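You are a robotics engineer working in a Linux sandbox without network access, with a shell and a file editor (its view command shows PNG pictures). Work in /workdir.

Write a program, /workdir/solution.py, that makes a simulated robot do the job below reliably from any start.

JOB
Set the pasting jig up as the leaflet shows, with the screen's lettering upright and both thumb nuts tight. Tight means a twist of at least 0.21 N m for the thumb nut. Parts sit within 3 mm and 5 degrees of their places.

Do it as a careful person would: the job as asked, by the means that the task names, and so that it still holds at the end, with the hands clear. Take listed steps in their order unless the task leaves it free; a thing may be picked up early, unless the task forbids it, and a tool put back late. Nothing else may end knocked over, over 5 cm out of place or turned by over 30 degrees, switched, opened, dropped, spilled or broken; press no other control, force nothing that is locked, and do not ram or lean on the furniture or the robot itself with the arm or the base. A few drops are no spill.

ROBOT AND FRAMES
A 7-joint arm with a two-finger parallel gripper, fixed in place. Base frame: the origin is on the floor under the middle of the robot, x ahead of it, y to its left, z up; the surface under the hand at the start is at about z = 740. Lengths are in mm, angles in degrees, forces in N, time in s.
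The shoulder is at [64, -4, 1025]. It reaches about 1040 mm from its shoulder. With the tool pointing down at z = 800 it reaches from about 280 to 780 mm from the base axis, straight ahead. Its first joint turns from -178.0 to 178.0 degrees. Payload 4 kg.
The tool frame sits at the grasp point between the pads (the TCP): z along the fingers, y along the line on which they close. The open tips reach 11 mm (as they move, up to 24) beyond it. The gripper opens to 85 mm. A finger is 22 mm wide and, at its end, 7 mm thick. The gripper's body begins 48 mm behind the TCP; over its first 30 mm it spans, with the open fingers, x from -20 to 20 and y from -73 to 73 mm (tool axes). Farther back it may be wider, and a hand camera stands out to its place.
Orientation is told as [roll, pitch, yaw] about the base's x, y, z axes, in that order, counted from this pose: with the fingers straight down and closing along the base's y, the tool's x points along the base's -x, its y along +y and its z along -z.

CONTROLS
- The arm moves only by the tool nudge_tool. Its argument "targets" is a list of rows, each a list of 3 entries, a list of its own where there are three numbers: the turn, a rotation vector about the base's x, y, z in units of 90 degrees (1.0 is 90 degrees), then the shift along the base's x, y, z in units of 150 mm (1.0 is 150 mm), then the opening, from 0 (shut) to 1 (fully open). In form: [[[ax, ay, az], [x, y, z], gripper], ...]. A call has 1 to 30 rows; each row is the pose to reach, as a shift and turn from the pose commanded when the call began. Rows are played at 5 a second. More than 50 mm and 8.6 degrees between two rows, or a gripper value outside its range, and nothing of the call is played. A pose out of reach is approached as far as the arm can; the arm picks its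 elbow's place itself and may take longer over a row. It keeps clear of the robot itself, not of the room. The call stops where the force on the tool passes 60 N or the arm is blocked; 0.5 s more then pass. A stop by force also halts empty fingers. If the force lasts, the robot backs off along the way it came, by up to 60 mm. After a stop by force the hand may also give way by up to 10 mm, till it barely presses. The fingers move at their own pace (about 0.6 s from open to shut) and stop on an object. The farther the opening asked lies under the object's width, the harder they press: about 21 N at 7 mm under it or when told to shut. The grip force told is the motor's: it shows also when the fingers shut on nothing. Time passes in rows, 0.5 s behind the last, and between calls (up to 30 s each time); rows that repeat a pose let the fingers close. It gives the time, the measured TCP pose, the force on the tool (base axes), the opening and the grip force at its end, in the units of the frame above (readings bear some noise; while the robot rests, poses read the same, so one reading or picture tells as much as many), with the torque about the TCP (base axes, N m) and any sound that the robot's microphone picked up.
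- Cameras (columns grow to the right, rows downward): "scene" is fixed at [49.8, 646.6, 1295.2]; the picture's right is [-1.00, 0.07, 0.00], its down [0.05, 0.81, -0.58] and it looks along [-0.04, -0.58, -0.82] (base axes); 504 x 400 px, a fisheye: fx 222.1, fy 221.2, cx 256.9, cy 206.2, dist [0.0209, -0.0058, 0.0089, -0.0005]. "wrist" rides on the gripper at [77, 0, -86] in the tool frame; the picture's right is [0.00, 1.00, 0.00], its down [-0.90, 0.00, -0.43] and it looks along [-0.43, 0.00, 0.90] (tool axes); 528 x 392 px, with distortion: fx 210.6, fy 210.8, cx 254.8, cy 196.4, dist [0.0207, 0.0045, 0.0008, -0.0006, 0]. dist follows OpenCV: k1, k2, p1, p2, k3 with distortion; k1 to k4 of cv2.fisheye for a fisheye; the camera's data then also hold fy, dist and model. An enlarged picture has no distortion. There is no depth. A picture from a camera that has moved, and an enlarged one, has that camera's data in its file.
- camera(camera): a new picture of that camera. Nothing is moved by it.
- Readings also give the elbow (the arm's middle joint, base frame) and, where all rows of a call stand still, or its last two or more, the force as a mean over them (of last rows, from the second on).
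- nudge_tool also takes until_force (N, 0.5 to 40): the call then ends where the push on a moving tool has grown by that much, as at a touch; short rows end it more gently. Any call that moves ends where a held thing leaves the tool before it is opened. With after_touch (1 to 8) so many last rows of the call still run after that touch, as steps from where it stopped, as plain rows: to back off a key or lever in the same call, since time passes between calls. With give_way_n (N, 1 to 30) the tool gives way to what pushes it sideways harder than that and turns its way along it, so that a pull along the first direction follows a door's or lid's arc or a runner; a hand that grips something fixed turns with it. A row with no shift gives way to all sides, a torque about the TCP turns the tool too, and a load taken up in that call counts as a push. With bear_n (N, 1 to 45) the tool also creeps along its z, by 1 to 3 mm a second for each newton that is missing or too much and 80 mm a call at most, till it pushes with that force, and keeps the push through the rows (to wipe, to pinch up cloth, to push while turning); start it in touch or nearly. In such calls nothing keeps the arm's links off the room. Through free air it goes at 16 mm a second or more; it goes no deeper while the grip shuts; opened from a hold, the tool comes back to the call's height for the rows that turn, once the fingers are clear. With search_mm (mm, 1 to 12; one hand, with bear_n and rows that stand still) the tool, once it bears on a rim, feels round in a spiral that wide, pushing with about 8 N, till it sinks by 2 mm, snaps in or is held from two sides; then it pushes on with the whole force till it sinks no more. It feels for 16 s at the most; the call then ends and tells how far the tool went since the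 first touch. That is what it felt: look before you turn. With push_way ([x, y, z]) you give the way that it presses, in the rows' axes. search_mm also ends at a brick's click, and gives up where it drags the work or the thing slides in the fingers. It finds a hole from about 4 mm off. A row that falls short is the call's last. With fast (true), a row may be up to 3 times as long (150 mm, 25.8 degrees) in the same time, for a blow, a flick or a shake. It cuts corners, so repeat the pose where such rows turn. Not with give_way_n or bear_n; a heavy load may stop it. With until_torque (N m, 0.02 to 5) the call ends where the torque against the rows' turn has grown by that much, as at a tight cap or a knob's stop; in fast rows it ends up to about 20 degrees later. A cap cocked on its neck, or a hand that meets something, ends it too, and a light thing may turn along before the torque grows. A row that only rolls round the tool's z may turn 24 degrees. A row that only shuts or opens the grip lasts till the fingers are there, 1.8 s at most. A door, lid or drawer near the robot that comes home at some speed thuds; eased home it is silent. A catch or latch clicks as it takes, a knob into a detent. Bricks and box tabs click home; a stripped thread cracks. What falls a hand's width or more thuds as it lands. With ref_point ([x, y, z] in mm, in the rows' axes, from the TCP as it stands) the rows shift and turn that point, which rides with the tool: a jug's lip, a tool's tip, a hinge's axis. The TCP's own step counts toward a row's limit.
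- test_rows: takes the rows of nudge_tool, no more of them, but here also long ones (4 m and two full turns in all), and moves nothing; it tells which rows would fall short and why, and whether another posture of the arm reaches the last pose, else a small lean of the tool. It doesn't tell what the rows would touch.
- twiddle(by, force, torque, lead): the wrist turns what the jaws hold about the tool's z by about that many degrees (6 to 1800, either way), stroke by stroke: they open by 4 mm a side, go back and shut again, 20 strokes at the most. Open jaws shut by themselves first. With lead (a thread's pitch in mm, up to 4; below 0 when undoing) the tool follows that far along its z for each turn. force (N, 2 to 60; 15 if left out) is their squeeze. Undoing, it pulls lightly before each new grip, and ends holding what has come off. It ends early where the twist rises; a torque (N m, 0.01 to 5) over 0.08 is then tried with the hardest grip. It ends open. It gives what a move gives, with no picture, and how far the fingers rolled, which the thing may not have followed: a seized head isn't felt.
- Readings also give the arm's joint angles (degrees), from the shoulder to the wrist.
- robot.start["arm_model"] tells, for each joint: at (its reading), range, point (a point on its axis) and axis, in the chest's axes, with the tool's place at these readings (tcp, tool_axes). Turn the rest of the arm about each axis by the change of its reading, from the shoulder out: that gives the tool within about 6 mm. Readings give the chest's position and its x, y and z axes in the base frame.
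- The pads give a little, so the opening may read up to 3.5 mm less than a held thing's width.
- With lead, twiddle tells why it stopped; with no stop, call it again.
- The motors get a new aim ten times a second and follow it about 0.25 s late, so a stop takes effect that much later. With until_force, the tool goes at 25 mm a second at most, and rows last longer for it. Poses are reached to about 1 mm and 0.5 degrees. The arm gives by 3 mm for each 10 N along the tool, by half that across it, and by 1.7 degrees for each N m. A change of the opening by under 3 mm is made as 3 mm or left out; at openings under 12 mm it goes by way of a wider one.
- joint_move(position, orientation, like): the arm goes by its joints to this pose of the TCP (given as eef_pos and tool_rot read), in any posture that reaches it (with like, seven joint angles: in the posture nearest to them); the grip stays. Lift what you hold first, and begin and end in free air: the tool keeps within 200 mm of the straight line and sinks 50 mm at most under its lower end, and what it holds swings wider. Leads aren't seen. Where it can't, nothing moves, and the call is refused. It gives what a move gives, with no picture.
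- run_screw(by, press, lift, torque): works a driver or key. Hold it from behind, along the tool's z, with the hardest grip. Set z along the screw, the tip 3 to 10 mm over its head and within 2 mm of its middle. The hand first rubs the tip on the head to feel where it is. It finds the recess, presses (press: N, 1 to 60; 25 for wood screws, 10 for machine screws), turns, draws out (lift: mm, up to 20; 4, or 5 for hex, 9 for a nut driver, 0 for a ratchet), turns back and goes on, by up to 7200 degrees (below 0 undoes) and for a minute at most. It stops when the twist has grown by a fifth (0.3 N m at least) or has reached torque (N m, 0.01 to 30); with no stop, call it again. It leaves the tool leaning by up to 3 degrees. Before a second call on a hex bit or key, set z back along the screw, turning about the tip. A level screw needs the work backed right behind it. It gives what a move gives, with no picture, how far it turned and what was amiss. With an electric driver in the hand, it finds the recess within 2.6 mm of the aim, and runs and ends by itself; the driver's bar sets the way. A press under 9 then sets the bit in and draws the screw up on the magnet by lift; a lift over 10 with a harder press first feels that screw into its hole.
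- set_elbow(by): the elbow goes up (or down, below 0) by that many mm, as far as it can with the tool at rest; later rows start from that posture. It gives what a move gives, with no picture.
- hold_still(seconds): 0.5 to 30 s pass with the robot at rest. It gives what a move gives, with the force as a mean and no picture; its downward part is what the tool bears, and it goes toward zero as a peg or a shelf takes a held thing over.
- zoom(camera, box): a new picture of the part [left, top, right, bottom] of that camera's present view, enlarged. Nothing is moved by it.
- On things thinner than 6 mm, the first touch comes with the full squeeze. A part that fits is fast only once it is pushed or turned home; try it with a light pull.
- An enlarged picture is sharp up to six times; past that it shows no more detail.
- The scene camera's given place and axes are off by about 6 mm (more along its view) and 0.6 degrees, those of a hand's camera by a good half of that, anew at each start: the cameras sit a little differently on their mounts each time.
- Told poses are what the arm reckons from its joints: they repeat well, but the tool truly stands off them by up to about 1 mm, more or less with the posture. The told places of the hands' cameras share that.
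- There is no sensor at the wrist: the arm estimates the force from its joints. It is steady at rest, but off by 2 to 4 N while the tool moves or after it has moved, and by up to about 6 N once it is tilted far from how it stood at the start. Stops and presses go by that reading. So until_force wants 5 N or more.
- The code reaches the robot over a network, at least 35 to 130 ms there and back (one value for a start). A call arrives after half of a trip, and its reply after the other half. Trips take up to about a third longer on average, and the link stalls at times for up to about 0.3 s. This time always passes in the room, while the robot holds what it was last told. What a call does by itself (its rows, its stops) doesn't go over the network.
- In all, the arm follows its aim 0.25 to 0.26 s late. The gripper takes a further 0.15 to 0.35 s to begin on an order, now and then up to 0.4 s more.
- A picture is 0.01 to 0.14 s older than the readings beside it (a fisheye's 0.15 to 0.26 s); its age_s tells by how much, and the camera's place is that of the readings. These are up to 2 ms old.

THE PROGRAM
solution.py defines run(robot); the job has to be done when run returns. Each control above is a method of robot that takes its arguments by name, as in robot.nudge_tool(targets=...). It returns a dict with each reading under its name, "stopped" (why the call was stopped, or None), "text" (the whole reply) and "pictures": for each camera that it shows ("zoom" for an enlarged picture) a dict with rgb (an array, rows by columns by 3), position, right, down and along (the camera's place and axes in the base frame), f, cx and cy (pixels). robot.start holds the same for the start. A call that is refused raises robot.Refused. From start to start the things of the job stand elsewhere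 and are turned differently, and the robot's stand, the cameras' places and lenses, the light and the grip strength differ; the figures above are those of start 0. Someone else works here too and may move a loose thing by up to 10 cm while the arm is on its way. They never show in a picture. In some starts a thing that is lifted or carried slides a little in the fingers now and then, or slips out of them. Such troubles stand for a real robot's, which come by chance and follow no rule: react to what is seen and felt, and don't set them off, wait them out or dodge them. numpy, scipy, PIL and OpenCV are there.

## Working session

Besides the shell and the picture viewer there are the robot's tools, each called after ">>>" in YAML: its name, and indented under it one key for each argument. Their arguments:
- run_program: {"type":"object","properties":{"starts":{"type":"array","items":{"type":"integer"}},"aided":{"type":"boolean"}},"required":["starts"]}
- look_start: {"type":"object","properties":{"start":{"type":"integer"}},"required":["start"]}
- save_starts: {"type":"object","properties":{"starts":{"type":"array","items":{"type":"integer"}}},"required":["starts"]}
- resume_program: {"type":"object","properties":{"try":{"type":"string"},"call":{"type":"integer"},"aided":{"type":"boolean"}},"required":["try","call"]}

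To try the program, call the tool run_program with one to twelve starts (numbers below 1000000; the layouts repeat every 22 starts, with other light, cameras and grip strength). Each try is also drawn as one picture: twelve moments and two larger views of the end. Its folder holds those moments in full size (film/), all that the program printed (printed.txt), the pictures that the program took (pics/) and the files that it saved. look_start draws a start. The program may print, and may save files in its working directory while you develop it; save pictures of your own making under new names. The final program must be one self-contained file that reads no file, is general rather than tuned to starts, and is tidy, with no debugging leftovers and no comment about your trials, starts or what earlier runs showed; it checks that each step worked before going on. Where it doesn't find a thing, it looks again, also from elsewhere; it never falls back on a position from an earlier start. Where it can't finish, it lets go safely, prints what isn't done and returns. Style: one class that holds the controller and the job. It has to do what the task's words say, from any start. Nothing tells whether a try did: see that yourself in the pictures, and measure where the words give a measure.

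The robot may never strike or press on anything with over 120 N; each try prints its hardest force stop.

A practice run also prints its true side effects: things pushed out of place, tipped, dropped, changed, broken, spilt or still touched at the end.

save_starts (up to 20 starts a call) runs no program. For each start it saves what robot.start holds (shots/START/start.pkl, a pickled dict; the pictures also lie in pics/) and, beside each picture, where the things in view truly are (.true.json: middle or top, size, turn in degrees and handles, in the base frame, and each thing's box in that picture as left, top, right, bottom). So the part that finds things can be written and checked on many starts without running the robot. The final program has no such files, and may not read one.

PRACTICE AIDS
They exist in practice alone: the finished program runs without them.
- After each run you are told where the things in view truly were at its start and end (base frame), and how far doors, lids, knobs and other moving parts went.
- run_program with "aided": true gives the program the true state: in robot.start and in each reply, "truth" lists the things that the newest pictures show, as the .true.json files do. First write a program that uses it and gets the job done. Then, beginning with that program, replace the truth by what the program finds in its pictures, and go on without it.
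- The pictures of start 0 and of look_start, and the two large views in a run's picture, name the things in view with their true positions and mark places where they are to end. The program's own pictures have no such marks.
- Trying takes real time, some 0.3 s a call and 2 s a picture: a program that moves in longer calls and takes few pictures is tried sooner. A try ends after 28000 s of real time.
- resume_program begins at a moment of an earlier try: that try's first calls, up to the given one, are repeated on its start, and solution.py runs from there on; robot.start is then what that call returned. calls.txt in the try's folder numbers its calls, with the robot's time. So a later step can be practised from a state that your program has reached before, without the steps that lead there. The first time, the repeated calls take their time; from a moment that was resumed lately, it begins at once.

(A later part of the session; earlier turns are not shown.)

```bash
cd /workdir && sed -n 1,420p src/e_robot.py
```

```text
# ---------------------------------------------------------------------------- the job

# The leaflet's steps: the part, its pose on the jig, and the heights over that pose at which it
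# has to pass a rim or find a hole.
SEATS = [
    Record(name="chalkboard", kind="chalkboard", pose=flat(0, NEST_Y, PLATE), entries=[8]),
    Record(name="right stop peg", kind="peg", pose=flat(HOLE[0], HOLE[1], 6), entries=[34, 14]),
    Record(name="left stop peg", kind="peg", pose=flat(-HOLE[0], HOLE[1], 6), entries=[34, 14]),
    Record(name="screen", kind="screen", pose=flat(0, NEST_Y, PLATE + 4), entries=[16]),
    Record(name="right toe clamp", kind="clamp", pose=flat(STUD[0], STUD[1], PLATE, 180), entries=[54]),
    Record(name="left toe clamp", kind="clamp", pose=flat(-STUD[0], STUD[1], PLATE), entries=[54]),
    Record(name="right thumb nut", kind="nut", pose=flat(STUD[0], STUD[1], 62), entries=[12]),
    Record(name="left thumb nut", kind="nut", pose=flat(-STUD[0], STUD[1], 62), entries=[12]),
    Record(name="squeegee", kind="squeegee", pose=flat(0, SLOT_Y, 6), entries=[14]),
]
NEEDED = {"screen": 1, "chalkboard": 1, "squeegee": 1, "clamp": 2, "nut": 2, "peg": 2}
THREAD_LENGTH, THREAD_PITCH, TWIST = 6.0, 1.0, 0.3
NUT_OPENING = 44.0
TOUCH = 7.0
TOLERANCE = 3.0
MOST_ATTEMPTS = 12


class JigSetter:
    """Drives the robot through the leaflet's steps. A step that fails raises RuntimeError."""

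    def __init__(self, robot):
        self.robot = robot
        self.things, self.spots = [], []
        self.jig = self.home = self.held = self.wood = self.last_seen = None
        self.opening, self.mount = FULL_OPENING, np.eye(4)
        self.note(robot.start)
        self.lens = make_view(robot.start["pictures"]["wrist"], self.mount, 1.0, None)
        self.lens_on_tool = inverse(self.tool) @ self.lens.eye

    # ------------------------------------------------------------------------ what is where

    def others(self, thing):
        return [other for other in self.things if other is not thing]

    def all(self, kind):
        return [thing for thing in self.things if thing.kind == kind]

    def add(self, kind, place):
        self.things.append(Record(kind=kind, pose=place, seat=None, tight=False))
        return self.things[-1]

    def forget(self, thing):
        self.things, self.last_seen = self.others(thing), middle(thing)

    def missing(self):
        return [kind for kind, count in NEEDED.items() if len(self.all(kind)) < count]

    def part_in(self, seat):
        return next((thing for thing in self.things if thing.seat is seat), None)

    def done(self, seat):
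        part = self.part_in(seat)
        return part is not None and (seat.kind != "nut" or part.tight)

    def shift_jig(self, place):
        change = place @ inverse(self.jig.pose)
        for thing in self.things:
            if thing.seat or thing is self.jig:
                thing.pose = squared(change @ thing.pose)

    # ------------------------------------------------------------------------ moving

    def note(self, reply):
        turn = Rotation.from_euler("xyz", reply["tool_rot"], degrees=True).as_rotvec(degrees=True)
        self.tool = pose(reply["eef_pos"], turn) @ FINGERS_DOWN
        self.width, self.elbow = reply["gripper_width"], reply["elbow"]
        if self.held:
            self.held.pose = self.tool @ self.held.grip
        return reply

    def play(self, poses, **guards):
        """Moves the tool through the poses; tells whether nothing stopped it."""
        for first in range(0, len(poses), 20):
            rows = [[(turn_between(self.tool, p) / 90).tolist(), ((p - self.tool)[:3, 3] / 150).tolist(),
                     self.opening / FULL_OPENING] for p in poses[first:first + 20]]
            reply = self.note(self.robot.nudge_tool(targets=rows, **guards))
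            if self.held and self.width < max(self.held.width - 6, 3):
                lost, self.held = self.held, None
                self.forget(lost)
                raise RuntimeError(f"the {lost.kind} slipped out of the fingers")
            if reply["stopped"] or (first + 20 < len(poses) and self.off(poses[first + 19]) > 8):
                return False
        return True

    def off(self, goal):
        """How far the tool is from a pose, a degree counting like 1.5 mm."""
        return max(np.linalg.norm((goal - self.tool)[:3, 3]), 1.5 * np.linalg.norm(turn_between(self.tool, goal)))

    def glide(self, goal, step, **guards):
        return self.play(between(self.tool, goal, step, min(step / 2, 8.0)), **guards)

    def settle(self, goal, within=0.5):
        for _ in range(3):
            if self.off(goal) > within:
                self.play([*between(self.tool, goal, 5.0, 3.0), goal])

    def set_jaws(self, opening):
        self.opening = opening
        self.play([self.tool])

    def load(self):
        return apply(self.held.grip, SHAPES[self.held.kind].corners) if self.held else None

    def rise(self):
        above = lifted(self.tool, self.width, self.load())
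        if self.off(above) > 3:
            self.glide(above, 12.0)

    def hover(self, goal, opening=FULL_OPENING):
        """Goes over the top of all things till it is above a pose; empty jaws take the opening on the way."""
        for _ in range(3):
            self.rise()
            sag = elbow_of(wrist_of(self.tool))[2] - self.elbow[2]
            if sag > 40:
                self.note(self.robot.set_elbow(by=float(sag)))
            if not self.held:
                self.opening = opening
            width = self.width if self.held else opening
            above = lifted(goal, width, self.load())
            self.play([*route(self.tool, above, width, self.others(self.held), self.load()), above])
            if self.off(above) < 4:
                return
        raise RuntimeError("the arm did not get to where it was sent")

    def travel(self, goal, opening=FULL_OPENING):
        """Goes above a pose and feels its way down to it."""
        self.hover(goal, opening)
        if self.off(goal) > 4 and not self.glide(goal, 5.0, until_force=2 * TOUCH):
            raise RuntimeError("something is in the hand's way")

    # ------------------------------------------------------------------------ looking

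    def snap(self, point, half):
        """An enlarged picture that shows at least this far round the point."""
        lens = self.lens
        lens.eye = self.tool @ self.lens_on_tool
        extent = lens.size * np.clip(half / pixel_size(lens, point) / lens.size[1], 1 / 12, 1 / 2)
        centre = np.clip(project(lens, point), extent, lens.size - extent)
        reply = self.robot.zoom(camera="wrist", box=np.r_[centre - extent, centre + extent].tolist())
        picture = reply["pictures"]["zoom"]
        wood = wood_colour(picture["rgb"][::4, ::4]) if self.wood is None else self.wood
        return make_view(picture, self.mount, wood, (fingers(round(self.width)), self.tool))

    def face(self, point, distance, roll=0.0):
        """Takes the camera to this distance from the point; tells whether there is such a place."""
        for tool in viewpoints(point, distance, roll):
            if clearance(tool, FULL_OPENING, self.others(self.held)) > 25:
                self.hover(tool)
                return True
        return False

    def look(self, point, distance, half, roll=0.0, aside=0.0):
        """A list with one picture from over the point or beside it, or with none if the hand can't go there."""
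        across = np.cross(UP, unit((point - SHOULDER) * [1, 1, 0]))
        return [self.snap(point, half)] if self.face(point + aside * across, distance, roll) else []

    def find_jig(self):
        ahead = heading(self.tool[:3, 3] - SHOULDER)
        for distance, swing in itertools.product((600, 450), (0, -35, 35, -70, 70)):
            point = apply(flat(*SHOULDER[:2], BENCH, ahead + swing), (distance, 0, 0))
            for view in self.look(point, 500, 390):
                for found in detect(view, "jig", point, 480, []):
                    if found.edges > 0.72 and found.share > 0.5:
                        self.wood = wood_colour(pick_round(view, found.pose[:3, 3], 260))
                        self.jig = self.add("jig", levelled(found.pose))
                        return
        raise RuntimeError("the jig is not to be seen")

    def find_leaflet(self):
        """The leaflet stands behind the jig, in the way of hand and camera."""
        facing = self.jig.pose
        if facing[:3, 1] @ (facing[:3, 3] - SHOULDER) < 0:
            facing = facing @ flat(yaw=180)
        for roll in (0, 50, -50):
            for view in self.look(apply(facing, (0, 230, 60)), 520, 400, roll):
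                found = best_fit(view, "leaflet", [facing @ flat(0, 250, 0, yaw) for yaw in range(-28, 29, 7)],
                                 220, self.things)
                if found.edges > 0.55:
                    self.add("leaflet", found.pose)
                    return
        raise RuntimeError("the leaflet is not to be seen")

    def calibrate(self):
        """Learns how the camera sits on the hand from pictures of the jig that have to agree."""
        stands = ((300, 0, 170), (300, 0, -170), (300, 90, 0), (205, 90, 0), (205, -90, 0), (300, -90, 0))
        views = [view for distance, roll, aside in stands
                 for view in self.look(apply(self.jig.pose, UP * PLATE), distance, 180, roll, aside)]
        place, mount = refine(views, "jig", self.jig.pose, (8, 8, 0.3, 0, 0, 2), window=14,
                              mount_spread=(4, 4, 6, 0.4, 0.4, 0.4))
        for view in views:
            view.eye = view.eye @ mount
        if len(views) < 3 or any(judge(view, "jig", place).edges < 0.65 for view in views):
            raise RuntimeError("the pictures of the jig do not agree")
        self.jig.pose, self.mount = place, self.mount @ mount

    def take_stock(self, views, centre, span, fallen=False, leaning=False):
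        """Adds the missing parts that the pictures show round the centre."""
        for kind in self.missing():
            if kind == "squeegee":
                rest = [thing for thing in self.things if thing.kind != "holder"]
                for found in identify(views, "squeegee in its holder", centre, span, rest)[:1]:
                    self.things = rest
                    self.add("holder", found.pose)
                    self.add("squeegee", shifted(found.pose, UP * HOLDER_FLOOR))
            wanted = NEEDED[kind] - len(self.all(kind))
            finds = identify(views, kind, centre, span, self.things, fallen) if wanted else []
            if leaning and sum(found.edges > 0.9 for found in finds) < wanted:
                finds += identify(views, kind, apply(self.jig.pose, UP * (PLATE + 3)), 150, self.things, True)
                empty = [self.jig.pose @ seat.pose for seat in SEATS if seat.kind == kind and not self.part_in(seat)]
                finds += identify_leaning(views, kind, centre, span, self.things, empty)
            for found in convincing(finds)[:wanted]:
                self.add(kind, found.pose)

    def search_near(self, point):
        """Looks from three sides for missing parts near a point, however they have come to lie."""
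        point = np.array([*point[:2], BENCH])
        views = [view for aside in (130, 0, -130) for view in self.look(point, 270, 170, aside / 4, aside)]
        if views:
            self.take_stock(views, point, 190, fallen=True, leaning=True)

    def search(self):
        """Finds the missing parts: where one was last seen, then round the jig from high up and from close by."""
        fallen, jig = self.last_seen is not None, self.jig.pose[:3, 3]
        if fallen:
            self.search_near(self.last_seen)
        wide = [(-170, -270), (-170, 0), (-170, 270), (150, 270), (150, 0), (150, -270)]
        close = [(x, y * side) for x, side in ((-220, 1), (-20, -1), (180, 1)) for y in (-340, -115, 115, 340)]
        for stands, distance, half, roll in ((wide, 430, 280, 0), (close, 290, 200, 35)):
            if self.missing():
                points = apply(flat(*jig, heading(jig - SHOULDER)), np.pad(stands, ((0, 0), (0, 1))))
                self.take_stock([view for point in points for view in self.look(point, distance, half, roll)],
                                jig, 520, fallen)
        if self.missing():
            self.search_near(jig)

    def locate_jig(self, views, spans=(0, 25)):
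        """Follows the jig, and all that sits on it, in pictures of which the first is the widest."""
        before = self.jig.pose
        for span in spans:
            start = levelled(before)
            if span:
                turns = sorted(range(-span // 3, span // 3 + 1, 4), key=abs)
                start = best_fit(views[0], "jig", [start @ flat(yaw=yaw) for yaw in turns], span, []).pose
            self.shift_jig(start)
            others = self.others(self.jig)
            self.shift_jig(refine(views, "jig", start, (3, 3, 0.7, 0.15, 0.15, 1.5), others, 7.0)[0])
            if judge(views[0], "jig", self.jig.pose, others).edges > 0.7:
                return True
        self.shift_jig(before)
        return False

    def follow_jig(self, views):
        """Tells whether the pictures show the jig near its known place; if not, finds it from higher up."""
        if self.locate_jig(views):
            return True
        for roll in (0, 60, -60):
            views = self.look(middle(self.jig), 400, 280, roll)
            if views and self.locate_jig(views, (0, 130)):
                self.home = self.jig.pose
                return False
        raise RuntimeError("the jig is not to be seen")

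    def locate_part(self, thing, view):
        """Follows a loose part in a close picture; tells whether it is still there."""
        kind, others = thing.kind, self.others(thing)
        on_bench = apply(thing.pose, SHAPES[kind].corners)[:, 2].min() < BENCH + 2
        spread = (2, 2, 0.3 if on_bench else 1, 0.2, 0.2, 4)
        fit = best_fit(view, kind, spins(kind, thing.pose), 7, others, spread)
        if fit.edges < 0.85:
            turned = [flat(*middle(thing), yaw) @ pose(-middle(thing)) @ thing.pose for yaw in range(-24, 25, 6)]
            moved = best_fit(view, kind, turned, 24, others, spread)
            fit = moved if moved.edges > max(fit.edges + 0.05, 0.75) else fit
        if fit.edges < 0.65 or fit.colour < 0.15:
            return False
        thing.pose = right_way_round(view, fit.pose, others) if kind == "screen" else fit.pose
        return True

    def locate_held(self):
        """Measures how the part sits in the fingers."""
        held = self.held
        fit = fit_in_hand(self.snap(middle(held), 1.4 * SHAPES[held.kind].radius), held.kind, held.pose, self.tool)
        if fit.edges > 0.65:
            held.pose, held.grip = fit.pose, inverse(self.tool) @ fit.pose

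    def inspect(self, thing):
        """Looks whether a part sits in its seat, if need be from another side; if not, it counts as lost."""
        seat, kind, others = thing.seat, thing.kind, self.others(thing)
        spread = (0.7, 0.7, 3 if kind == "nut" else 0.5, 2 if kind == "squeegee" else 0.5, 0.5, 3)
        for roll in (None, 0, 60):
            if roll is not None:
                self.face(middle(thing), 190, roll)
            close = self.snap(middle(thing), SHAPES[kind].radius + 20)
            if self.follow_jig([self.snap(middle(self.jig), 150), close]):
                fit = best_fit(close, kind, spins(kind, thing.pose), 5, others, spread, self.jig.pose)
                place = right_way_round(close, fit.pose, others) if kind == "screen" else fit.pose
                if fit.edges > 0.72 and fit.colour > 0.12 and self.astray(seat, place) < TOLERANCE:
                    thing.pose = place
                    return
        self.forget(thing)
        raise RuntimeError(f"the {seat.name} does not sit in its place")

    def astray(self, seat, place):
        """How far a part is from its seat; a nut may be anywhere on its thread."""
        goal = self.jig.pose @ seat.pose
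        if seat.kind == "nut":
            goal = shifted(goal, UP * np.clip((place - goal)[2, 3], 0, THREAD_LENGTH))
        return min(misplaced(seat.kind, place, same) for same in alike(seat.kind, goal))

    # ------------------------------------------------------------------------ handling

    def choose(self, seat):
        """A plan to bring a part to its seat, or else to a spot from which that can be done; and which it is."""
        loose = [thing for thing in self.all(seat.kind) if not thing.seat]
        if not loose:
            raise RuntimeError(f"no {seat.kind} is to be seen")
        goals = alike(seat.kind, self.jig.pose @ seat.pose)
        plans = [plan_grasp(thing, goals, self.others(thing), seat.kind == "nut") for thing in loose]
        if any(plans):
            return min(filter(None, plans), key=lambda plan: plan.cost), True
        for thing in loose:
            spots = [spot for spot in self.spots if gap_to(self.others(thing), np.array([[*spot, BENCH + 15]]))[0] > 14]
            plan = plan_staging(thing, spots[:4], self.others(thing))
            if plan:
                return plan, False
        self.forget(loose[0])
        raise RuntimeError(f"the hand cannot take the {seat.kind} where it lies")

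    def grasp(self, plan):
        """Goes to a part, looks whether it is as planned for, and shuts the fingers on it."""
        thing = plan.thing
        planned = thing.pose
        self.travel(backed(planned @ plan.turned @ plan.tool, STAND_OFF), plan.opening)
        if not self.locate_part(thing, self.snap(middle(thing), SHAPES[thing.kind].radius + 25)):
            self.forget(thing)
            raise RuntimeError(f"the {thing.kind} is not where it was")
        if misplaced(thing.kind, thing.pose, planned) > 6:
            raise RuntimeError(f"the {thing.kind} lies otherwise than planned for")
        at = thing.pose @ plan.turned @ plan.tool
        self.glide(backed(at, 25), 8.0)
        if self.glide(at, 2.5, until_force=TOUCH + 2):
            self.settle(at, 0.8)
            self.set_jaws(0.0)
            if abs(self.width + 1 - plan.width) < 3.5:
                thing.planned_tool, thing.grip, thing.width = plan.tool, inverse(plan.tool), self.width
                thing.origin, self.held = thing.pose @ plan.turned, thing
                return
        self.release(plan.opening)
        self.forget(thing)
        raise RuntimeError(f"the fingers did not get round the {thing.kind}")

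    def release(self, opening):
        """Lets the arm come to rest, opens and backs away."""
        self.play([self.tool] * 2)
        self.held = None
        self.set_jaws(opening)
        self.glide(backed(self.tool, STAND_OFF), 6.0)

    def carrying(self, place, height):
        """The tool pose that holds the part this high over a place."""
        return shifted(place, UP * height) @ inverse(self.held.grip)

    def height_over(self, place):
        return (self.held.pose - place)[2, 3]

    def lower(self, place, height):
        """Lowers the part gently to a height over its place; tells whether it got there untouched."""
        return self.glide(self.carrying(place, height), 1.5, until_force=TOUCH)

    def can_carry(self, place):
        tool = self.carrying(place, 0)
        return reachable(tool, REACH + 12, 172) and clearance(tool, self.width, self.others(self.held)) > -1

    def put_down(self, place):
        """Sets the held part down: in this pose if the way it is held allows, else by touch."""
        thing = self.held
        planned = place @ thing.planned_tool
        self.hover(planned)
        self.locate_held()
        goal = self.carrying(place, 0) if self.can_carry(place) else planned
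        self.travel(shifted(goal, UP * 20))
        self.glide(shifted(goal, UP * -2), 1.5, until_force=TOUCH)
        as_planned = misplaced(thing.kind, thing.pose, place) < TOLERANCE
        self.release(self.width + 10)
        if as_planned:
            thing.pose = place
        else:
            self.forget(thing)

    def line_up(self, base, on_base, height):
        """Looks and corrects till the part hangs this high over its place on the base, a part or the jig."""
        for _ in range(5):
            self.locate_held()
            views = [self.snap(middle(self.jig), 150)]
            if SHAPES[self.held.kind].radius < 50:
                views.append(self.snap(apply(base.pose @ on_base, UP * min(height, 30)), 50))
            if not self.follow_jig(views):
                return False
            if base is not self.jig:
                base.pose = refine(views, base.kind, base.pose, (1.5, 1.5, 0.4, 0.1, 0.1, 1), self.others(base), 4.0)[0]
            if not self.can_carry(base.pose @ on_base):
                raise RuntimeError(f"the {self.held.kind} has to be taken anew")
            goal = self.carrying(base.pose @ on_base, height)
            if self.off(goal) < 1.2:
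                break
            drop = (self.tool - goal)[2, 3]
            if drop > 3:
                self.settle(shifted(goal, UP * drop), 1.5)
                self.glide(goal, 3.0, until_force=TOUCH + 2)
            else:
                self.settle(goal)
        return True
```

```bash
cd /workdir && sed -n 421,900p src/e_robot.py
```

```text
    def insert(self, seat, goal):
        """Brings the held part home in its seat, or a nut to the start of its thread."""
        base = self.all("chalkboard")[0] if seat.kind == "screen" else self.jig
        on_base = inverse(self.jig.pose) @ goal
        if seat.kind == "screen":
            on_base = flat(z=4, yaw=0 if base.pose[:3, 0] @ goal[:3, 0] > 0 else 180)
        rest = THREAD_LENGTH if seat.kind == "nut" else 0.0
        for _ in range(4):
            self.hover(self.carrying(base.pose @ on_base, seat.entries[0] + 15))
            if not all(self.line_up(base, on_base, entry + 4) for entry in seat.entries):
                continue
            place = base.pose @ on_base
            self.lower(place, rest - 2.5)
            if self.height_over(place) > seat.entries[-1] - 3:
                self.play([self.tool] * 3, bear_n=9, search_mm=4, push_way=[0, 0, -1])
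            if rest + 2 < self.height_over(place) < seat.entries[-1] - 2:
                self.glide(shifted(self.tool, UP * (rest - 2.5 - self.height_over(place))), 1.5, until_force=TOUCH + 4)
            if self.height_over(place) < rest + 2:
                return shifted(place, UP * rest)
            self.glide(shifted(self.tool, UP * (seat.entries[0] + 10 - self.height_over(place))), 4.0)
        raise RuntimeError(f"the {seat.name} does not go in")

    def draw_in(self, stud):
        """Slides the jig, by the clamp on this stud, till the upright hand can reach the stud's nut."""
        clamp = min(self.all("clamp"), key=lambda thing: np.linalg.norm(thing.pose[:3, 3] - apply(self.jig.pose, stud)))
        loose = [thing for thing in self.others(self.jig) if not thing.seat]
        path = plan_pull(self.jig.pose, self.home, stud, loose)
        plan = plan_grasp(clamp, [clamp.pose], self.others(clamp))
        if not plan:
            raise RuntimeError("the hand cannot take hold of the jig")
        self.grasp(plan)
        self.held, hold = None, inverse(self.jig.pose) @ self.tool
        slid = self.play([place @ hold for place in path[1:]], until_force=25)
        self.shift_jig(levelled(self.tool @ inverse(hold)))
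        seat, clamp.seat = clamp.seat, None
        clamp.pose = self.tool @ clamp.grip
        if self.locate_jig([self.snap(middle(self.jig), 150)]):
            turn = turn_between(clamp.pose, self.jig.pose @ seat.pose)[2]
            self.settle(flat(*clamp.pose[:3, 3], turn) @ pose(-clamp.pose[:3, 3]) @ self.tool)
        clamp.pose, clamp.seat = self.jig.pose @ seat.pose, seat
        self.release(plan.opening)
        self.inspect(clamp)
        if not slid:
            raise RuntimeError("the jig does not slide")

    def tighten(self, nut):
        """Runs a nut down its stud till it stops the wrist with the full twist, twice running."""
        stops = 0
        for _ in range(10):
            seat = self.jig.pose @ nut.seat.pose
            left = np.clip((nut.pose - seat)[2, 3], 0, THREAD_LENGTH + 1)
            if stops > 1 and left < 1.5:
                nut.tight = True
                return
            grip = twisting_grip(shifted(seat, UP * left), self.others(nut))
            self.travel(backed(grip, 25), NUT_OPENING)
            if self.glide(grip, 2.5, until_force=TOUCH + 2):
                self.settle(grip)
                reply = self.note(self.robot.twiddle(by=900, lead=THREAD_PITCH, force=15, torque=TWIST))
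                nut.pose = shifted(seat, UP * max(0.0, left + (self.tool - grip)[2, 3]))
                stops = stops + 1 if "torque" in (reply["stopped"] or "") else 0
            self.release(NUT_OPENING)
            self.inspect(nut)
        raise RuntimeError(f"the {nut.seat.name} does not come tight")

    # ------------------------------------------------------------------------ the steps

    def survey(self):
        """Finds the jig, the leaflet and the parts."""
        self.things = []
        self.find_jig()
        self.find_leaflet()
        self.calibrate()
        self.search()
        self.home = self.jig.pose
        self.spots = sorted((thing.pose[:2, 3].copy() for thing in self.things if thing.kind in NEEDED),
                            key=lambda spot: abs(range_of([*spot, 0]) - 450))

    def advance(self, seat):
        """Does the next thing that this seat needs."""
        if seat.kind in self.missing():
            self.search()
        for thing in self.all(seat.kind):
            if not thing.seat and not self.part_in(seat) and self.astray(seat, thing.pose) < TOLERANCE:
                thing.seat = seat
                self.face(middle(thing), 190)
                return self.inspect(thing)
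        if seat.kind == "nut" and range_of(apply(self.jig.pose, seat.pose[:3, 3])) > NUT_RANGE:
            return self.draw_in(seat.pose[:3, 3] * [1, 1, 0])
        if self.part_in(seat):
            return self.tighten(self.part_in(seat))
        plan, direct = self.choose(seat)
        self.grasp(plan)
        self.glide(shifted(self.tool, UP * 20), 4.0)
        if not direct:
            return self.put_down(plan.goal)
        place = self.insert(seat, plan.goal)
        self.release(plan.opening)
        plan.thing.pose, plan.thing.seat = place, seat
        return self.inspect(plan.thing)

    def review(self):
        """Looks once more at the parts that no other one holds down."""
        for thing in list(self.things):
            if thing.seat and thing.kind in ("peg", "nut", "squeegee"):
                self.face(middle(thing), 190)
                self.inspect(thing)

    def attempt(self, step, *arguments):
        """Runs a step and tells whether it worked; if not, a held part goes back to where it was taken."""
        try:
            step(*arguments)
            return True
        except (RuntimeError, self.robot.Refused) as trouble:
            print(trouble)
        if self.held and step != self.put_down:
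            self.attempt(self.put_down, self.held.origin)
        return False

    def withdraw(self):
        """Lets go of anything still held, once it rests on something, and takes the hand away."""
        if self.held:
            self.glide(shifted(self.tool, UP * (BENCH - apply(self.tool, self.load())[:, 2].min())), 3.0,
                       until_force=TOUCH)
            self.release(self.width + 10)
        self.rise()
        if self.jig:
            self.look(middle(self.jig), 300, 150)

    def run(self):
        attempts, reviewed = {seat.name: 0 for seat in SEATS}, False
        working = any(self.attempt(self.survey) for _ in range(3))
        while working and not reviewed and not self.held:
            seat = next((seat for seat in SEATS if not self.done(seat)), None)
            name = seat.name if seat else "review"
            attempts[name] = attempts.get(name, 0) + 1
            working = attempts[name] <= MOST_ATTEMPTS
            if working and seat:
                self.attempt(self.advance, seat)
            elif working:
                reviewed = self.attempt(self.review)
        self.attempt(self.withdraw)
        for seat in SEATS:
            if not self.done(seat):
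                print(f"not done: the {seat.name}")


def run(robot):
    JigSetter(robot).run()
```

```bash
cd /workdir && cat src/c_vision.py
```

```text
# ---------------------------------------------------------------------------- pictures

# Redness, yellowness and brightness against the bench top: middle and spread.
COLOURS = {
    "brown": ((0.05, -0.02, -0.52), (0.10, 0.12, 0.28)),
    "pale": ((-0.06, 0.02, -0.05), (0.10, 0.10, 0.35)),
    "white": ((-0.15, -0.20, 0.00), (0.11, 0.11, 0.65)),
    "grey": ((-0.27, -0.22, -0.20), (0.22, 0.13, 0.60)),
    "black": ((-0.17, -0.21, -1.10), (0.15, 0.15, 0.45)),
    "soot": ((-0.10, -0.13, -0.90), (0.16, 0.16, 0.55)),
    "teal": ((-0.68, -0.19, -0.32), (0.25, 0.15, 0.45)),
    "paste": ((0.42, -0.14, -0.70), (0.35, 0.18, 0.50)),
    "red": ((0.75, -0.08, -0.80), (0.36, 0.20, 0.65)),
    "tan": ((0.08, 0.21, -0.40), (0.14, 0.13, 0.55)),
    "orange": ((0.27, 0.62, -0.42), (0.17, 0.33, 0.50)),
}


def tones(rgb):
    """Colours as redness, yellowness and brightness, all logarithmic."""
    red, green, blue = np.moveaxis(np.log(rgb + np.float32(0.04)), -1, 0)
    return np.stack([red - green, green - blue, (red + green + blue) / 3], axis=-1)


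def wood_colour(rgb):
    """The colour of the light wood that makes up many of these pixels of the bench."""
    pixels = rgb.reshape(-1, 3).astype(np.float32)
    tone = tones(pixels / 150)
    wood = (np.abs(tone[:, :2] - 0.32) < 0.23).all(axis=1)
    if wood.sum() < 100:
        return np.median(pixels, axis=0) + 1
    return np.median(pixels[wood & (tone[:, 2] >= np.median(tone[wood, 2]))], axis=0)


def make_view(picture, mount, wood, hand):
    """A picture made ready for fitting; mount corrects the camera's told pose."""
    rgb = cv2.GaussianBlur((picture["rgb"] / wood).astype(np.float32), (0, 0), 0.8)
    contrast = rgb @ np.float32([[0.33, 1.2, 0.0], [0.33, -1.2, 1.5], [0.33, 0.0, -1.5]])
    grain = np.percentile(np.linalg.norm(np.diff(contrast, axis=0), axis=2), 35)
    eye = squared(frame(picture["right"], picture["down"], picture["along"], picture["position"])) @ mount
    return Record(rgb=picture["rgb"], contrast=contrast, tones=tones(cv2.GaussianBlur(rgb, (0, 0), 0.8)) - tones(np.ones(3)),
                  eye=eye, hand=hand, f=picture["f"], centre=np.array([picture["cx"], picture["cy"]]),
                  size=np.array(rgb.shape[1::-1]), faint=float(np.hypot(0.012, 1.5 * grain)), likeness={}, gaps=None)


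def likeness(view, colour):
    if colour not in view.likeness:
        middle, spread = COLOURS[colour]
        misfit = (((view.tones - middle) / spread) ** 2).sum(axis=2)
        view.likeness[colour] = (1 / (1 + (misfit / 1.6) ** 3)).astype(np.float32)
    return view.likeness[colour]


def edge_gaps(view):
    """For eight directions, the distance of each pixel from the nearest edge that faces that way."""
    if view.gaps is None:
        dx, dy = (cv2.Sobel(view.contrast, cv2.CV_32F, *order) * 125 for order in ((1, 0), (0, 1)))
        edges = cv2.Canny(dx.astype(np.int16), dy.astype(np.int16), 1000 * view.faint, 1600 * view.faint, L2gradient=True)
        facing = np.angle(((dx + 1j * dy) ** 2).sum(axis=2))
        view.gaps = np.stack([
            cv2.distanceTransform(np.uint8((edges == 0) | (np.cos(facing - way) < 0.75)), cv2.DIST_L2, 3)
            for way in np.arange(8) * np.pi / 4])
    return view.gaps


def project(view, points, eye=None):
    eye = view.eye if eye is None else eye
    local = (points - eye[:3, 3]) @ eye[:3, :3]
    return local[..., :2] / np.maximum(local[..., 2:], 1.0) * view.f + view.centre


def pixel_size(view, point):
    return float((point - view.eye[:3, 3]) @ view.eye[:3, 2]) / view.f


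def pick(image, pixels, *layer):
    """The nearest pixels' values."""
    columns, rows = np.moveaxis(np.clip(pixels + 0.5, 0, np.array(image.shape[:-3:-1]) - 1).astype(int), -1, 0)
    return image[(*layer, rows, columns)]


def hidden(points, eye, shape, place, slack):
    """Which points the shape hides from the eye; slack shrinks the shape."""
    near = apply(inverse(place), points) @ shape.planes[:, :3].T + shape.planes[:, 3] + slack
    far = apply(inverse(place), eye) @ shape.planes[:, :3].T + shape.planes[:, 3] + slack
    fall = near - far
    crossing = near / np.where(np.abs(fall) < 1e-9, 1e-9, fall)
    enter = np.maximum.reduceat(np.where(fall > -1e-9, crossing, 0.0), shape.firsts, axis=1)
    leave = np.minimum.reduceat(np.where(fall > -1e-9, 1.0, crossing), shape.firsts, axis=1)
    return (np.maximum(enter, 0.0) < leave).any(axis=1)


def in_sight(view, points, others):
    """Which points lie in the picture, hidden neither by the hand nor by the other things."""
    pixels, eye = project(view, points), view.eye[:3, 3]
    seen = ((pixels > 3) & (pixels < view.size - 4)).all(axis=1)
    for shape, place, slack in [(*view.hand, 0.0), *((SHAPES[t.kind], t.pose, 0.3) for t in others)]:
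        if seen.any():
            seen[seen] = ~hidden(points[seen], eye, shape, place, slack)
    return seen


def shown_edges(view, shape, place, others):
    """The outlines and sharp creases in view, and their share of those that face the camera."""
    eye = view.eye[:3, 3]
    point, _, first, second = np.split(shape.edges, 4, axis=1)
    ray = apply(inverse(place), eye) - point
    rim = (ray * first).sum(axis=1) * (ray * second).sum(axis=1) < 0
    edges = shape.edges[rim | ((first * second).sum(axis=1) < 0.5)]
    edges = edges[~hidden(apply(place, edges[:, :3]), eye, shape, place, 0.03)]
    seen = in_sight(view, apply(place, edges[:, :3]), others)
    return edges[seen], seen.sum() / max(len(seen), 1)


def shown_skin(view, shape, place, others, most=40):
    """Points of the skin in view, by colour."""
    skin = {}
    for colour, points in shape.skin.items():
        points = points[:4 * most]
        points = points[~hidden(apply(place, points), view.eye[:3, 3], shape, place, 0.03)]
        points = points[in_sight(view, apply(place, points), others)]
        if len(points) > 3 and colour in COLOURS:
            skin[colour] = points[:most]
    return skin


def lay_edges(view, edges, place):
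    """Where edges fall in the picture, and the direction across them there."""
    pixels = project(view, apply(place, edges[:, :3]))
    along = unit(project(view, apply(place, edges[:, :3] + 0.1 * edges[:, 3:6])) - pixels)
    return pixels, along[:, ::-1] * [-1, 1]


def match_edges(view, edges, place, window):
    """For each edge point the nearest clear edge in the picture: pixel, direction across, weight."""
    pixels, across = lay_edges(view, edges, place)
    offsets = np.arange(-window - 1.0, window + 1.01, 0.5)
    line = pixels[:, None] + across[:, None] * offsets[:, None]
    profile = sum(cv2.remap(view.contrast, np.float32(line + aside * across[:, None, ::-1] * [1, -1]), None,
                            cv2.INTER_LINEAR, borderMode=cv2.BORDER_REPLICATE) for aside in (-1.5, 0, 1.5)) / 3
    slope = np.linalg.norm(profile[:, 2:] - profile[:, :-2], axis=2)
    before, peak, after, offsets = slope[:, :-2], slope[:, 1:-1], slope[:, 2:], offsets[2:-2]
    clarity = np.where((peak >= before) & (peak >= after) & (peak > 0.6 * view.faint), peak / (peak + 2 * view.faint), 0)
    best = np.arange(len(edges)), np.argmax(clarity * np.exp(-(offsets / window) ** 2), axis=1)
    nudge = 0.25 * (before - after)[best] / np.minimum((before - 2 * peak + after)[best], -1e-6)
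    return pixels + across * (offsets[best[1]] + np.clip(nudge, -0.5, 0.5))[:, None], across, clarity[best]


def refine(views, kind, place, spread, others=(), window=5.0, axes=np.eye(4), mount_spread=(0,) * 6):
    """Fits a shape's edges to pictures, starting from a nearby pose.

    spread holds how far the pose may be off, in shifts and turns along the axes; mount_spread the
    same for the camera on the hand. Returns the pose and the camera's correction.
    """
    shape = SHAPES[kind]
    pivot = frame(*axes[:3, :3].T, apply(place, shape.centre))
    spread = np.array([*spread, *mount_spread], float)
    steps = np.diag(spread)[spread > 0]

    def poses(x):
        change = x @ steps
        return pivot @ pose(change[:3], change[3:6]) @ inverse(pivot) @ place, pose(change[6:9], change[9:])

    def misses(x):
        where, mount = poses(x)
        return np.concatenate([((project(view, apply(where, edges[:, :3]), view.eye @ mount) - pixels) * across)
                               .sum(axis=1) for view, edges, pixels, across, _ in matches])

    x = np.zeros(len(steps))
    for reach in np.geomspace(max(window, 2.5), 2.0, 3 + int(window > 6) + int(window > 12)):
        where, mount = poses(x)
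        matches = []
        for view in views:
            moved = Record(**{**vars(view), "eye": view.eye @ mount})
            edges, _ = shown_edges(moved, shape, where, others)
            if len(edges):
                matches.append((view, edges, *match_edges(moved, edges, where, reach)))
        if not matches:
            break
        clarity = np.concatenate([match[-1] for match in matches])
        for _ in range(3):
            miss = misses(x)
            slopes = np.column_stack([(misses(x + 1e-3 * e) - miss) / 1e-3 for e in np.eye(len(x))])
            weight = clarity / (1 + (3 * miss / reach) ** 2) * 400 * len(matches) / len(miss) / reach
            x -= np.linalg.solve(slopes.T * weight @ slopes + np.eye(len(x)), slopes.T * weight @ miss + x)
    return tuple(map(squared, poses(x)))


def judge(view, kind, place, others=()):
    """How well a picture bears out a thing at a pose: by edges and by colour, and how much of it shows."""
    shape = SHAPES[kind]
    edges, share = shown_edges(view, shape, place, others)
    skin = shown_skin(view, shape, place, others)
    if len(edges) < 10 or not skin:
        return Record(kind=kind, pose=place, edges=0.0, colour=0.0, merit=0.0, share=0.0)
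    slack = max(1.3, 0.4 / pixel_size(view, apply(place, shape.centre)))
    pixels, across, clarity = match_edges(view, edges, place, slack + 1)
    near = np.linalg.norm(pixels - lay_edges(view, edges, place)[0], axis=1) < slack
    rarity = np.square(np.square(np.square(across @ across.T))).sum(axis=1) ** -0.6
    support = float(np.average(near * np.minimum(clarity / 0.45, 1), weights=rarity))
    colour = float(np.mean([pick(likeness(view, c), project(view, apply(place, p))).mean() for c, p in skin.items()]))
    return Record(kind=kind, pose=place, edges=support, colour=colour, merit=np.sqrt(support * colour), share=share)


def sweep(view, kind, places, shifts, slack, others):
    """Tries each pose at each shift; returns the best shifted poses, with their scores, best first."""
    shape, gaps, results = SHAPES[kind], edge_gaps(view), []
    for place in places:
        edges, _ = shown_edges(view, shape, place, others)
        skin = shown_skin(view, shape, place, others, most=20)
        if len(edges) < 10 or not skin:
            continue
        edges = edges[::1 + len(edges) // 90]
        across = lay_edges(view, edges, place)[1]
        way = np.round(np.arctan2(across[:, 1], across[:, 0]) * 8 / np.pi).astype(int) % 8
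        gap = pick(gaps, project(view, apply(place, edges[:, :3]) + shifts[:, None]), way)
        colour = np.mean([pick(likeness(view, c), project(view, apply(place, p) + shifts[:, None])).mean(axis=1)
                          for c, p in skin.items()], axis=0)
        score = np.exp(-(gap / slack) ** 2).mean(axis=1) * (colour + 0.15)
        results.append((score.max(), shifted(place, shifts[score.argmax()])))
    return sorted(results, key=lambda result: -result[0])


def grid(span, step, axes=np.eye(3)[:2]):
    line = np.arange(-int(span / step), int(span / step) + 1) * step
    return np.stack(np.meshgrid(line, line), axis=-1).reshape(-1, 2) @ axes


def pick_round(view, centre, span):
    """The pixels that show the bench within the span of the centre."""
    points = centre + grid(span, 4.0)
    return view.rgb[tuple(project(view, points[in_sight(view, points, ())]).astype(int).T[::-1])]


def blobs(views, kind, centres, span, others):
    """Points near any of the centres, at its height, where all pictures show the kind's colour gathered."""
    found = []
    for centre in centres:
        points = centre + grid(span, SHAPES[kind].radius / 8)
        like = np.array([pick(likeness(view, LOOKS[kind][0]), project(view, points)) for view in views])
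        for view, row in zip(views, like):
            row[row < 0.1] = 0
            row[row > 0] *= in_sight(view, points[row > 0], others)
        like = (like.mean(axis=0) ** min(len(views), 2)).reshape(round(np.sqrt(len(points))), -1)
        peak = cv2.GaussianBlur(like, (0, 0), 3) - cv2.GaussianBlur(like, (0, 0), 8)
        tops = np.flatnonzero((peak == cv2.dilate(peak, np.ones((11, 11)))) & (peak > 0.06))
        found += zip(peak.ravel()[tops], points[tops])
    distinct = []
    for _, point in sorted(found, key=lambda blob: -blob[0]):
        if all(np.linalg.norm((point - other)[:2]) > 0.6 * SHAPES[kind].radius for other in distinct):
            distinct.append(point)
    return distinct


def rank(thing):
    return thing.edges * thing.merit * thing.share ** 0.3


def best_fit(view, kind, places, span, others, spread=None, axes=np.eye(4)):
    """The best fit to be had from these poses, shifted by up to the span along x and y of the axes."""
    step = min(SHAPES[kind].radius / 16, span / 4)
    slack = max(2.0, 1.3 * step / pixel_size(view, apply(places[0], SHAPES[kind].centre)))
    shifts = grid(span, step, axes[:3, :2].T)
    starts = [places[0]] + [place for _, place in sweep(view, kind, places, shifts, slack, others)[:4]]
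    fits = [refine([view], kind, place, spread or (step, step, 1, 0, 0, 6), others, 1.5 * slack, axes)[0]
            for place in starts]
    return max((judge(view, kind, place, others) for place in fits), key=rank)


def spins(kind, place):
    """The pose, and for a nut also those in between which its flats repeat."""
    return [place @ flat(yaw=yaw) for yaw in ((0, 9, -9, 18) if kind == "nut" else (0,))]


def fit_in_hand(view, kind, place, tool):
    """Fits a held thing, which may have slid along the pads or swung about the line between them."""
    spin = 6.0 if kind == "nut" else 0.5
    step = min(SHAPES[kind].radius / 30, 2.0)
    slack = max(2.0, 1.3 * step / pixel_size(view, apply(place, SHAPES[kind].centre)))
    fit = best_fit(view, kind, spins(kind, place), 3, (), (1, 1.2, 0.7, 0.7, 0.7, spin), tool)
    for enough, swing, span in ((0.96, 12, 12), (0.85, 45, 24)):
        if fit.edges < enough:
            swung = [tool @ pose(turn=(0, by, 0)) @ inverse(tool) @ place for by in range(-swing, swing + 1, 3)]
            starts = sweep(view, kind, swung, grid(span, step, tool[:3, (0, 2)].T), slack, ())[:9]
            slid = []
            for start in [fit.pose] + [start for _, start in starts]:
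                for window in (9.0, 5.0):
                    start = refine([view], kind, start, (3, 1.2, 4, 1, 5, spin), (), window, tool)[0]
                slid.append(judge(view, kind, start))
            fit = max([fit, *slid], key=lambda thing: thing.edges + 0.03 * (thing is fit)
                      - 0.002 * np.linalg.norm(turn_between(place, thing.pose) @ tool[:3, 1]))
    return fit


def right_way_round(view, screen, others):
    """The screen's pose, turned about if the red bead above its lettering lies on the other side."""
    places, redness = [screen, screen @ flat(yaw=180)], []
    for place in places:
        points = shown_skin(view, SHAPES["screen"], place, others).get("paste")
        redness.append((COLOURS["paste"][0][0] + COLOURS["teal"][0][0]) / 2 if points is None else
                       np.median(pick(view.tones[..., 0], project(view, apply(place, points)))))
    return places[int(np.argmax(redness))]


def detect(view, kind, centre, span, others, fallen=False):
    """What may be things of a kind that rest at the centre's height and within the span of it."""
    _, height, period, sides = LOOKS[kind]
    rests = [(resting(kind, -UP), period)] + [(resting(kind, side), 360) for side in sides if fallen]
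    return [best_fit(view, kind, [flat(x, y, centre[2], yaw) @ rest for rest, turn in rests for yaw in range(0, turn, 9)],
                     0.55 * SHAPES[kind].radius, others)
            for x, y, _ in blobs([view], kind, [centre + UP * height], span, others)[:12]]


def middle(thing):
    return apply(thing.pose, SHAPES[thing.kind].centre)


def gap_to(things, points):
    """The distance of each point from the nearest of the things or the bench."""
    return np.min([points[:, 2] - BENCH,
                   *(distance_to(SHAPES[t.kind], apply(inverse(t.pose), points)) for t in things)], axis=0)


def fits_among(thing, others):
    """Whether a thing rests on something and takes up no room that another one fills."""
    shape = SHAPES[thing.kind]
    body = apply(thing.pose, np.vstack([shape.corners, *(points[:100] for points in shape.skin.values())]))
    footprint = body * [1, 1, 0] + UP * (body[:, 2].min() + 1)
    return (-4 < gap_to(others, body).min() < 7
            and all(np.mean(distance_to(SHAPES[t.kind], apply(inverse(t.pose), footprint)) < 0) < 0.1 for t in others))


def verdict(views, kind, place, others):
    """How well several pictures bear out a thing at a pose; close and open views count most."""
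    verdicts = [judge(view, kind, refine([view], kind, place, (1, 1, 1, 0, 0, 0), others, 3.0)[0], others)
                for view in views]
    weights = [1e-12 + v.share ** 2 / pixel_size(view, place[:3, 3]) ** 2 for view, v in zip(views, verdicts)]
    edges, colour = np.average([(v.edges, v.colour) for v in verdicts], axis=0, weights=weights)
    return Record(kind=kind, pose=place, edges=edges, colour=colour, merit=np.sqrt(edges * colour),
                  share=max(v.share for v in verdicts))


def convincing(found):
    """The finds that are sure enough, one for each place, the most certain first."""
    distinct = []
    for thing in sorted(found, key=lambda thing: -thing.merit * thing.edges ** 2):
        radius = SHAPES[thing.kind].radius
        if thing.edges > (0.67 if radius > 50 else 0.78) and thing.colour > 0.3 and thing.share > 0.3 and all(
                np.linalg.norm(middle(thing) - middle(t)) > 0.7 * radius for t in distinct):
            distinct.append(thing)
    return distinct


def identify(views, kind, centre, span, others, fallen=False):
    """Things of a kind that rest flat at the centre's height and that all the pictures agree on."""
    guesses = [guess for view in views for guess in detect(view, kind, centre, span, others, fallen)
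               if guess.edges > 0.55 and guess.colour > 0.2 and guess.share > 0.25]
    found = []
    for guess in sorted(guesses, key=lambda thing: -thing.merit * thing.edges * thing.share):
        if fits_among(guess, others) and all(np.linalg.norm(middle(guess) - middle(t)) > 5 for t in found):
            place = refine(views, kind, guess.pose, (4, 4, 1, 0, 0, 3), others, 4.0)[0]
            found.append(verdict(views, kind, place, others))
    return convincing(found)


def attitudes(kind):
    """Poses with the thing's middle at the origin that cover all the ways in which it can be turned."""
    period, out = LOOKS[kind][2], []
    for tilt in range(0, 91 if kind == "peg" else 181, 15):
        count = max(1, round(np.sin(np.radians(tilt)) * period / 15))
        for spin, yaw in itertools.product(np.arange(count) * period / count, range(0, 360 if tilt % 180 else period, 15)):
            out.append(flat(yaw=yaw) @ pose(turn=(tilt, 0, 0)) @ flat(yaw=spin) @ pose(-SHAPES[kind].centre))
    return out


def identify_leaning(views, kind, centre, span, others, likely):
    """Things of a kind at any slant round the centre or near the likely poses, from pictures taken well apart."""
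    radius, found = SHAPES[kind].radius, []
    slack = max(2.0, radius / 8 / pixel_size(views[0], centre))
    starts = [place @ pose(turn=tilt) for place in likely for tilt in grid(8, 8)]
    for point in blobs(views, kind, [centre + UP * z for z in range(5, 75, 8)], span, others)[:3]:
        first, *rest = sorted(views, key=lambda view: -in_sight(view, point + grid(radius, radius / 3), others).sum())
        best = sweep(first, kind, [shifted(place, point) for place in attitudes(kind)],
                     grid(0.6 * radius, radius / 10, first.eye[:3, :2].T), slack, others)[:80]
        depths = np.outer(np.linspace(-0.8, 0.8, 17) * min(radius, 40), unit(point - first.eye[:3, 3]))
        for view in rest:
            starts += [place for _, place in sweep(view, kind, [place for _, place in best], depths, slack, others)[:6]]
    for place in starts:
        for window in (2.5 * slack, 4.0):
            place = refine(views, kind, place, (5, 5, 5, 10, 10, 10), others, window)[0]
        if apply(place, SHAPES[kind].corners)[:, 2].min() > BENCH - 3:
            found.append(verdict(views, kind, place, others))
    return convincing(found)
```

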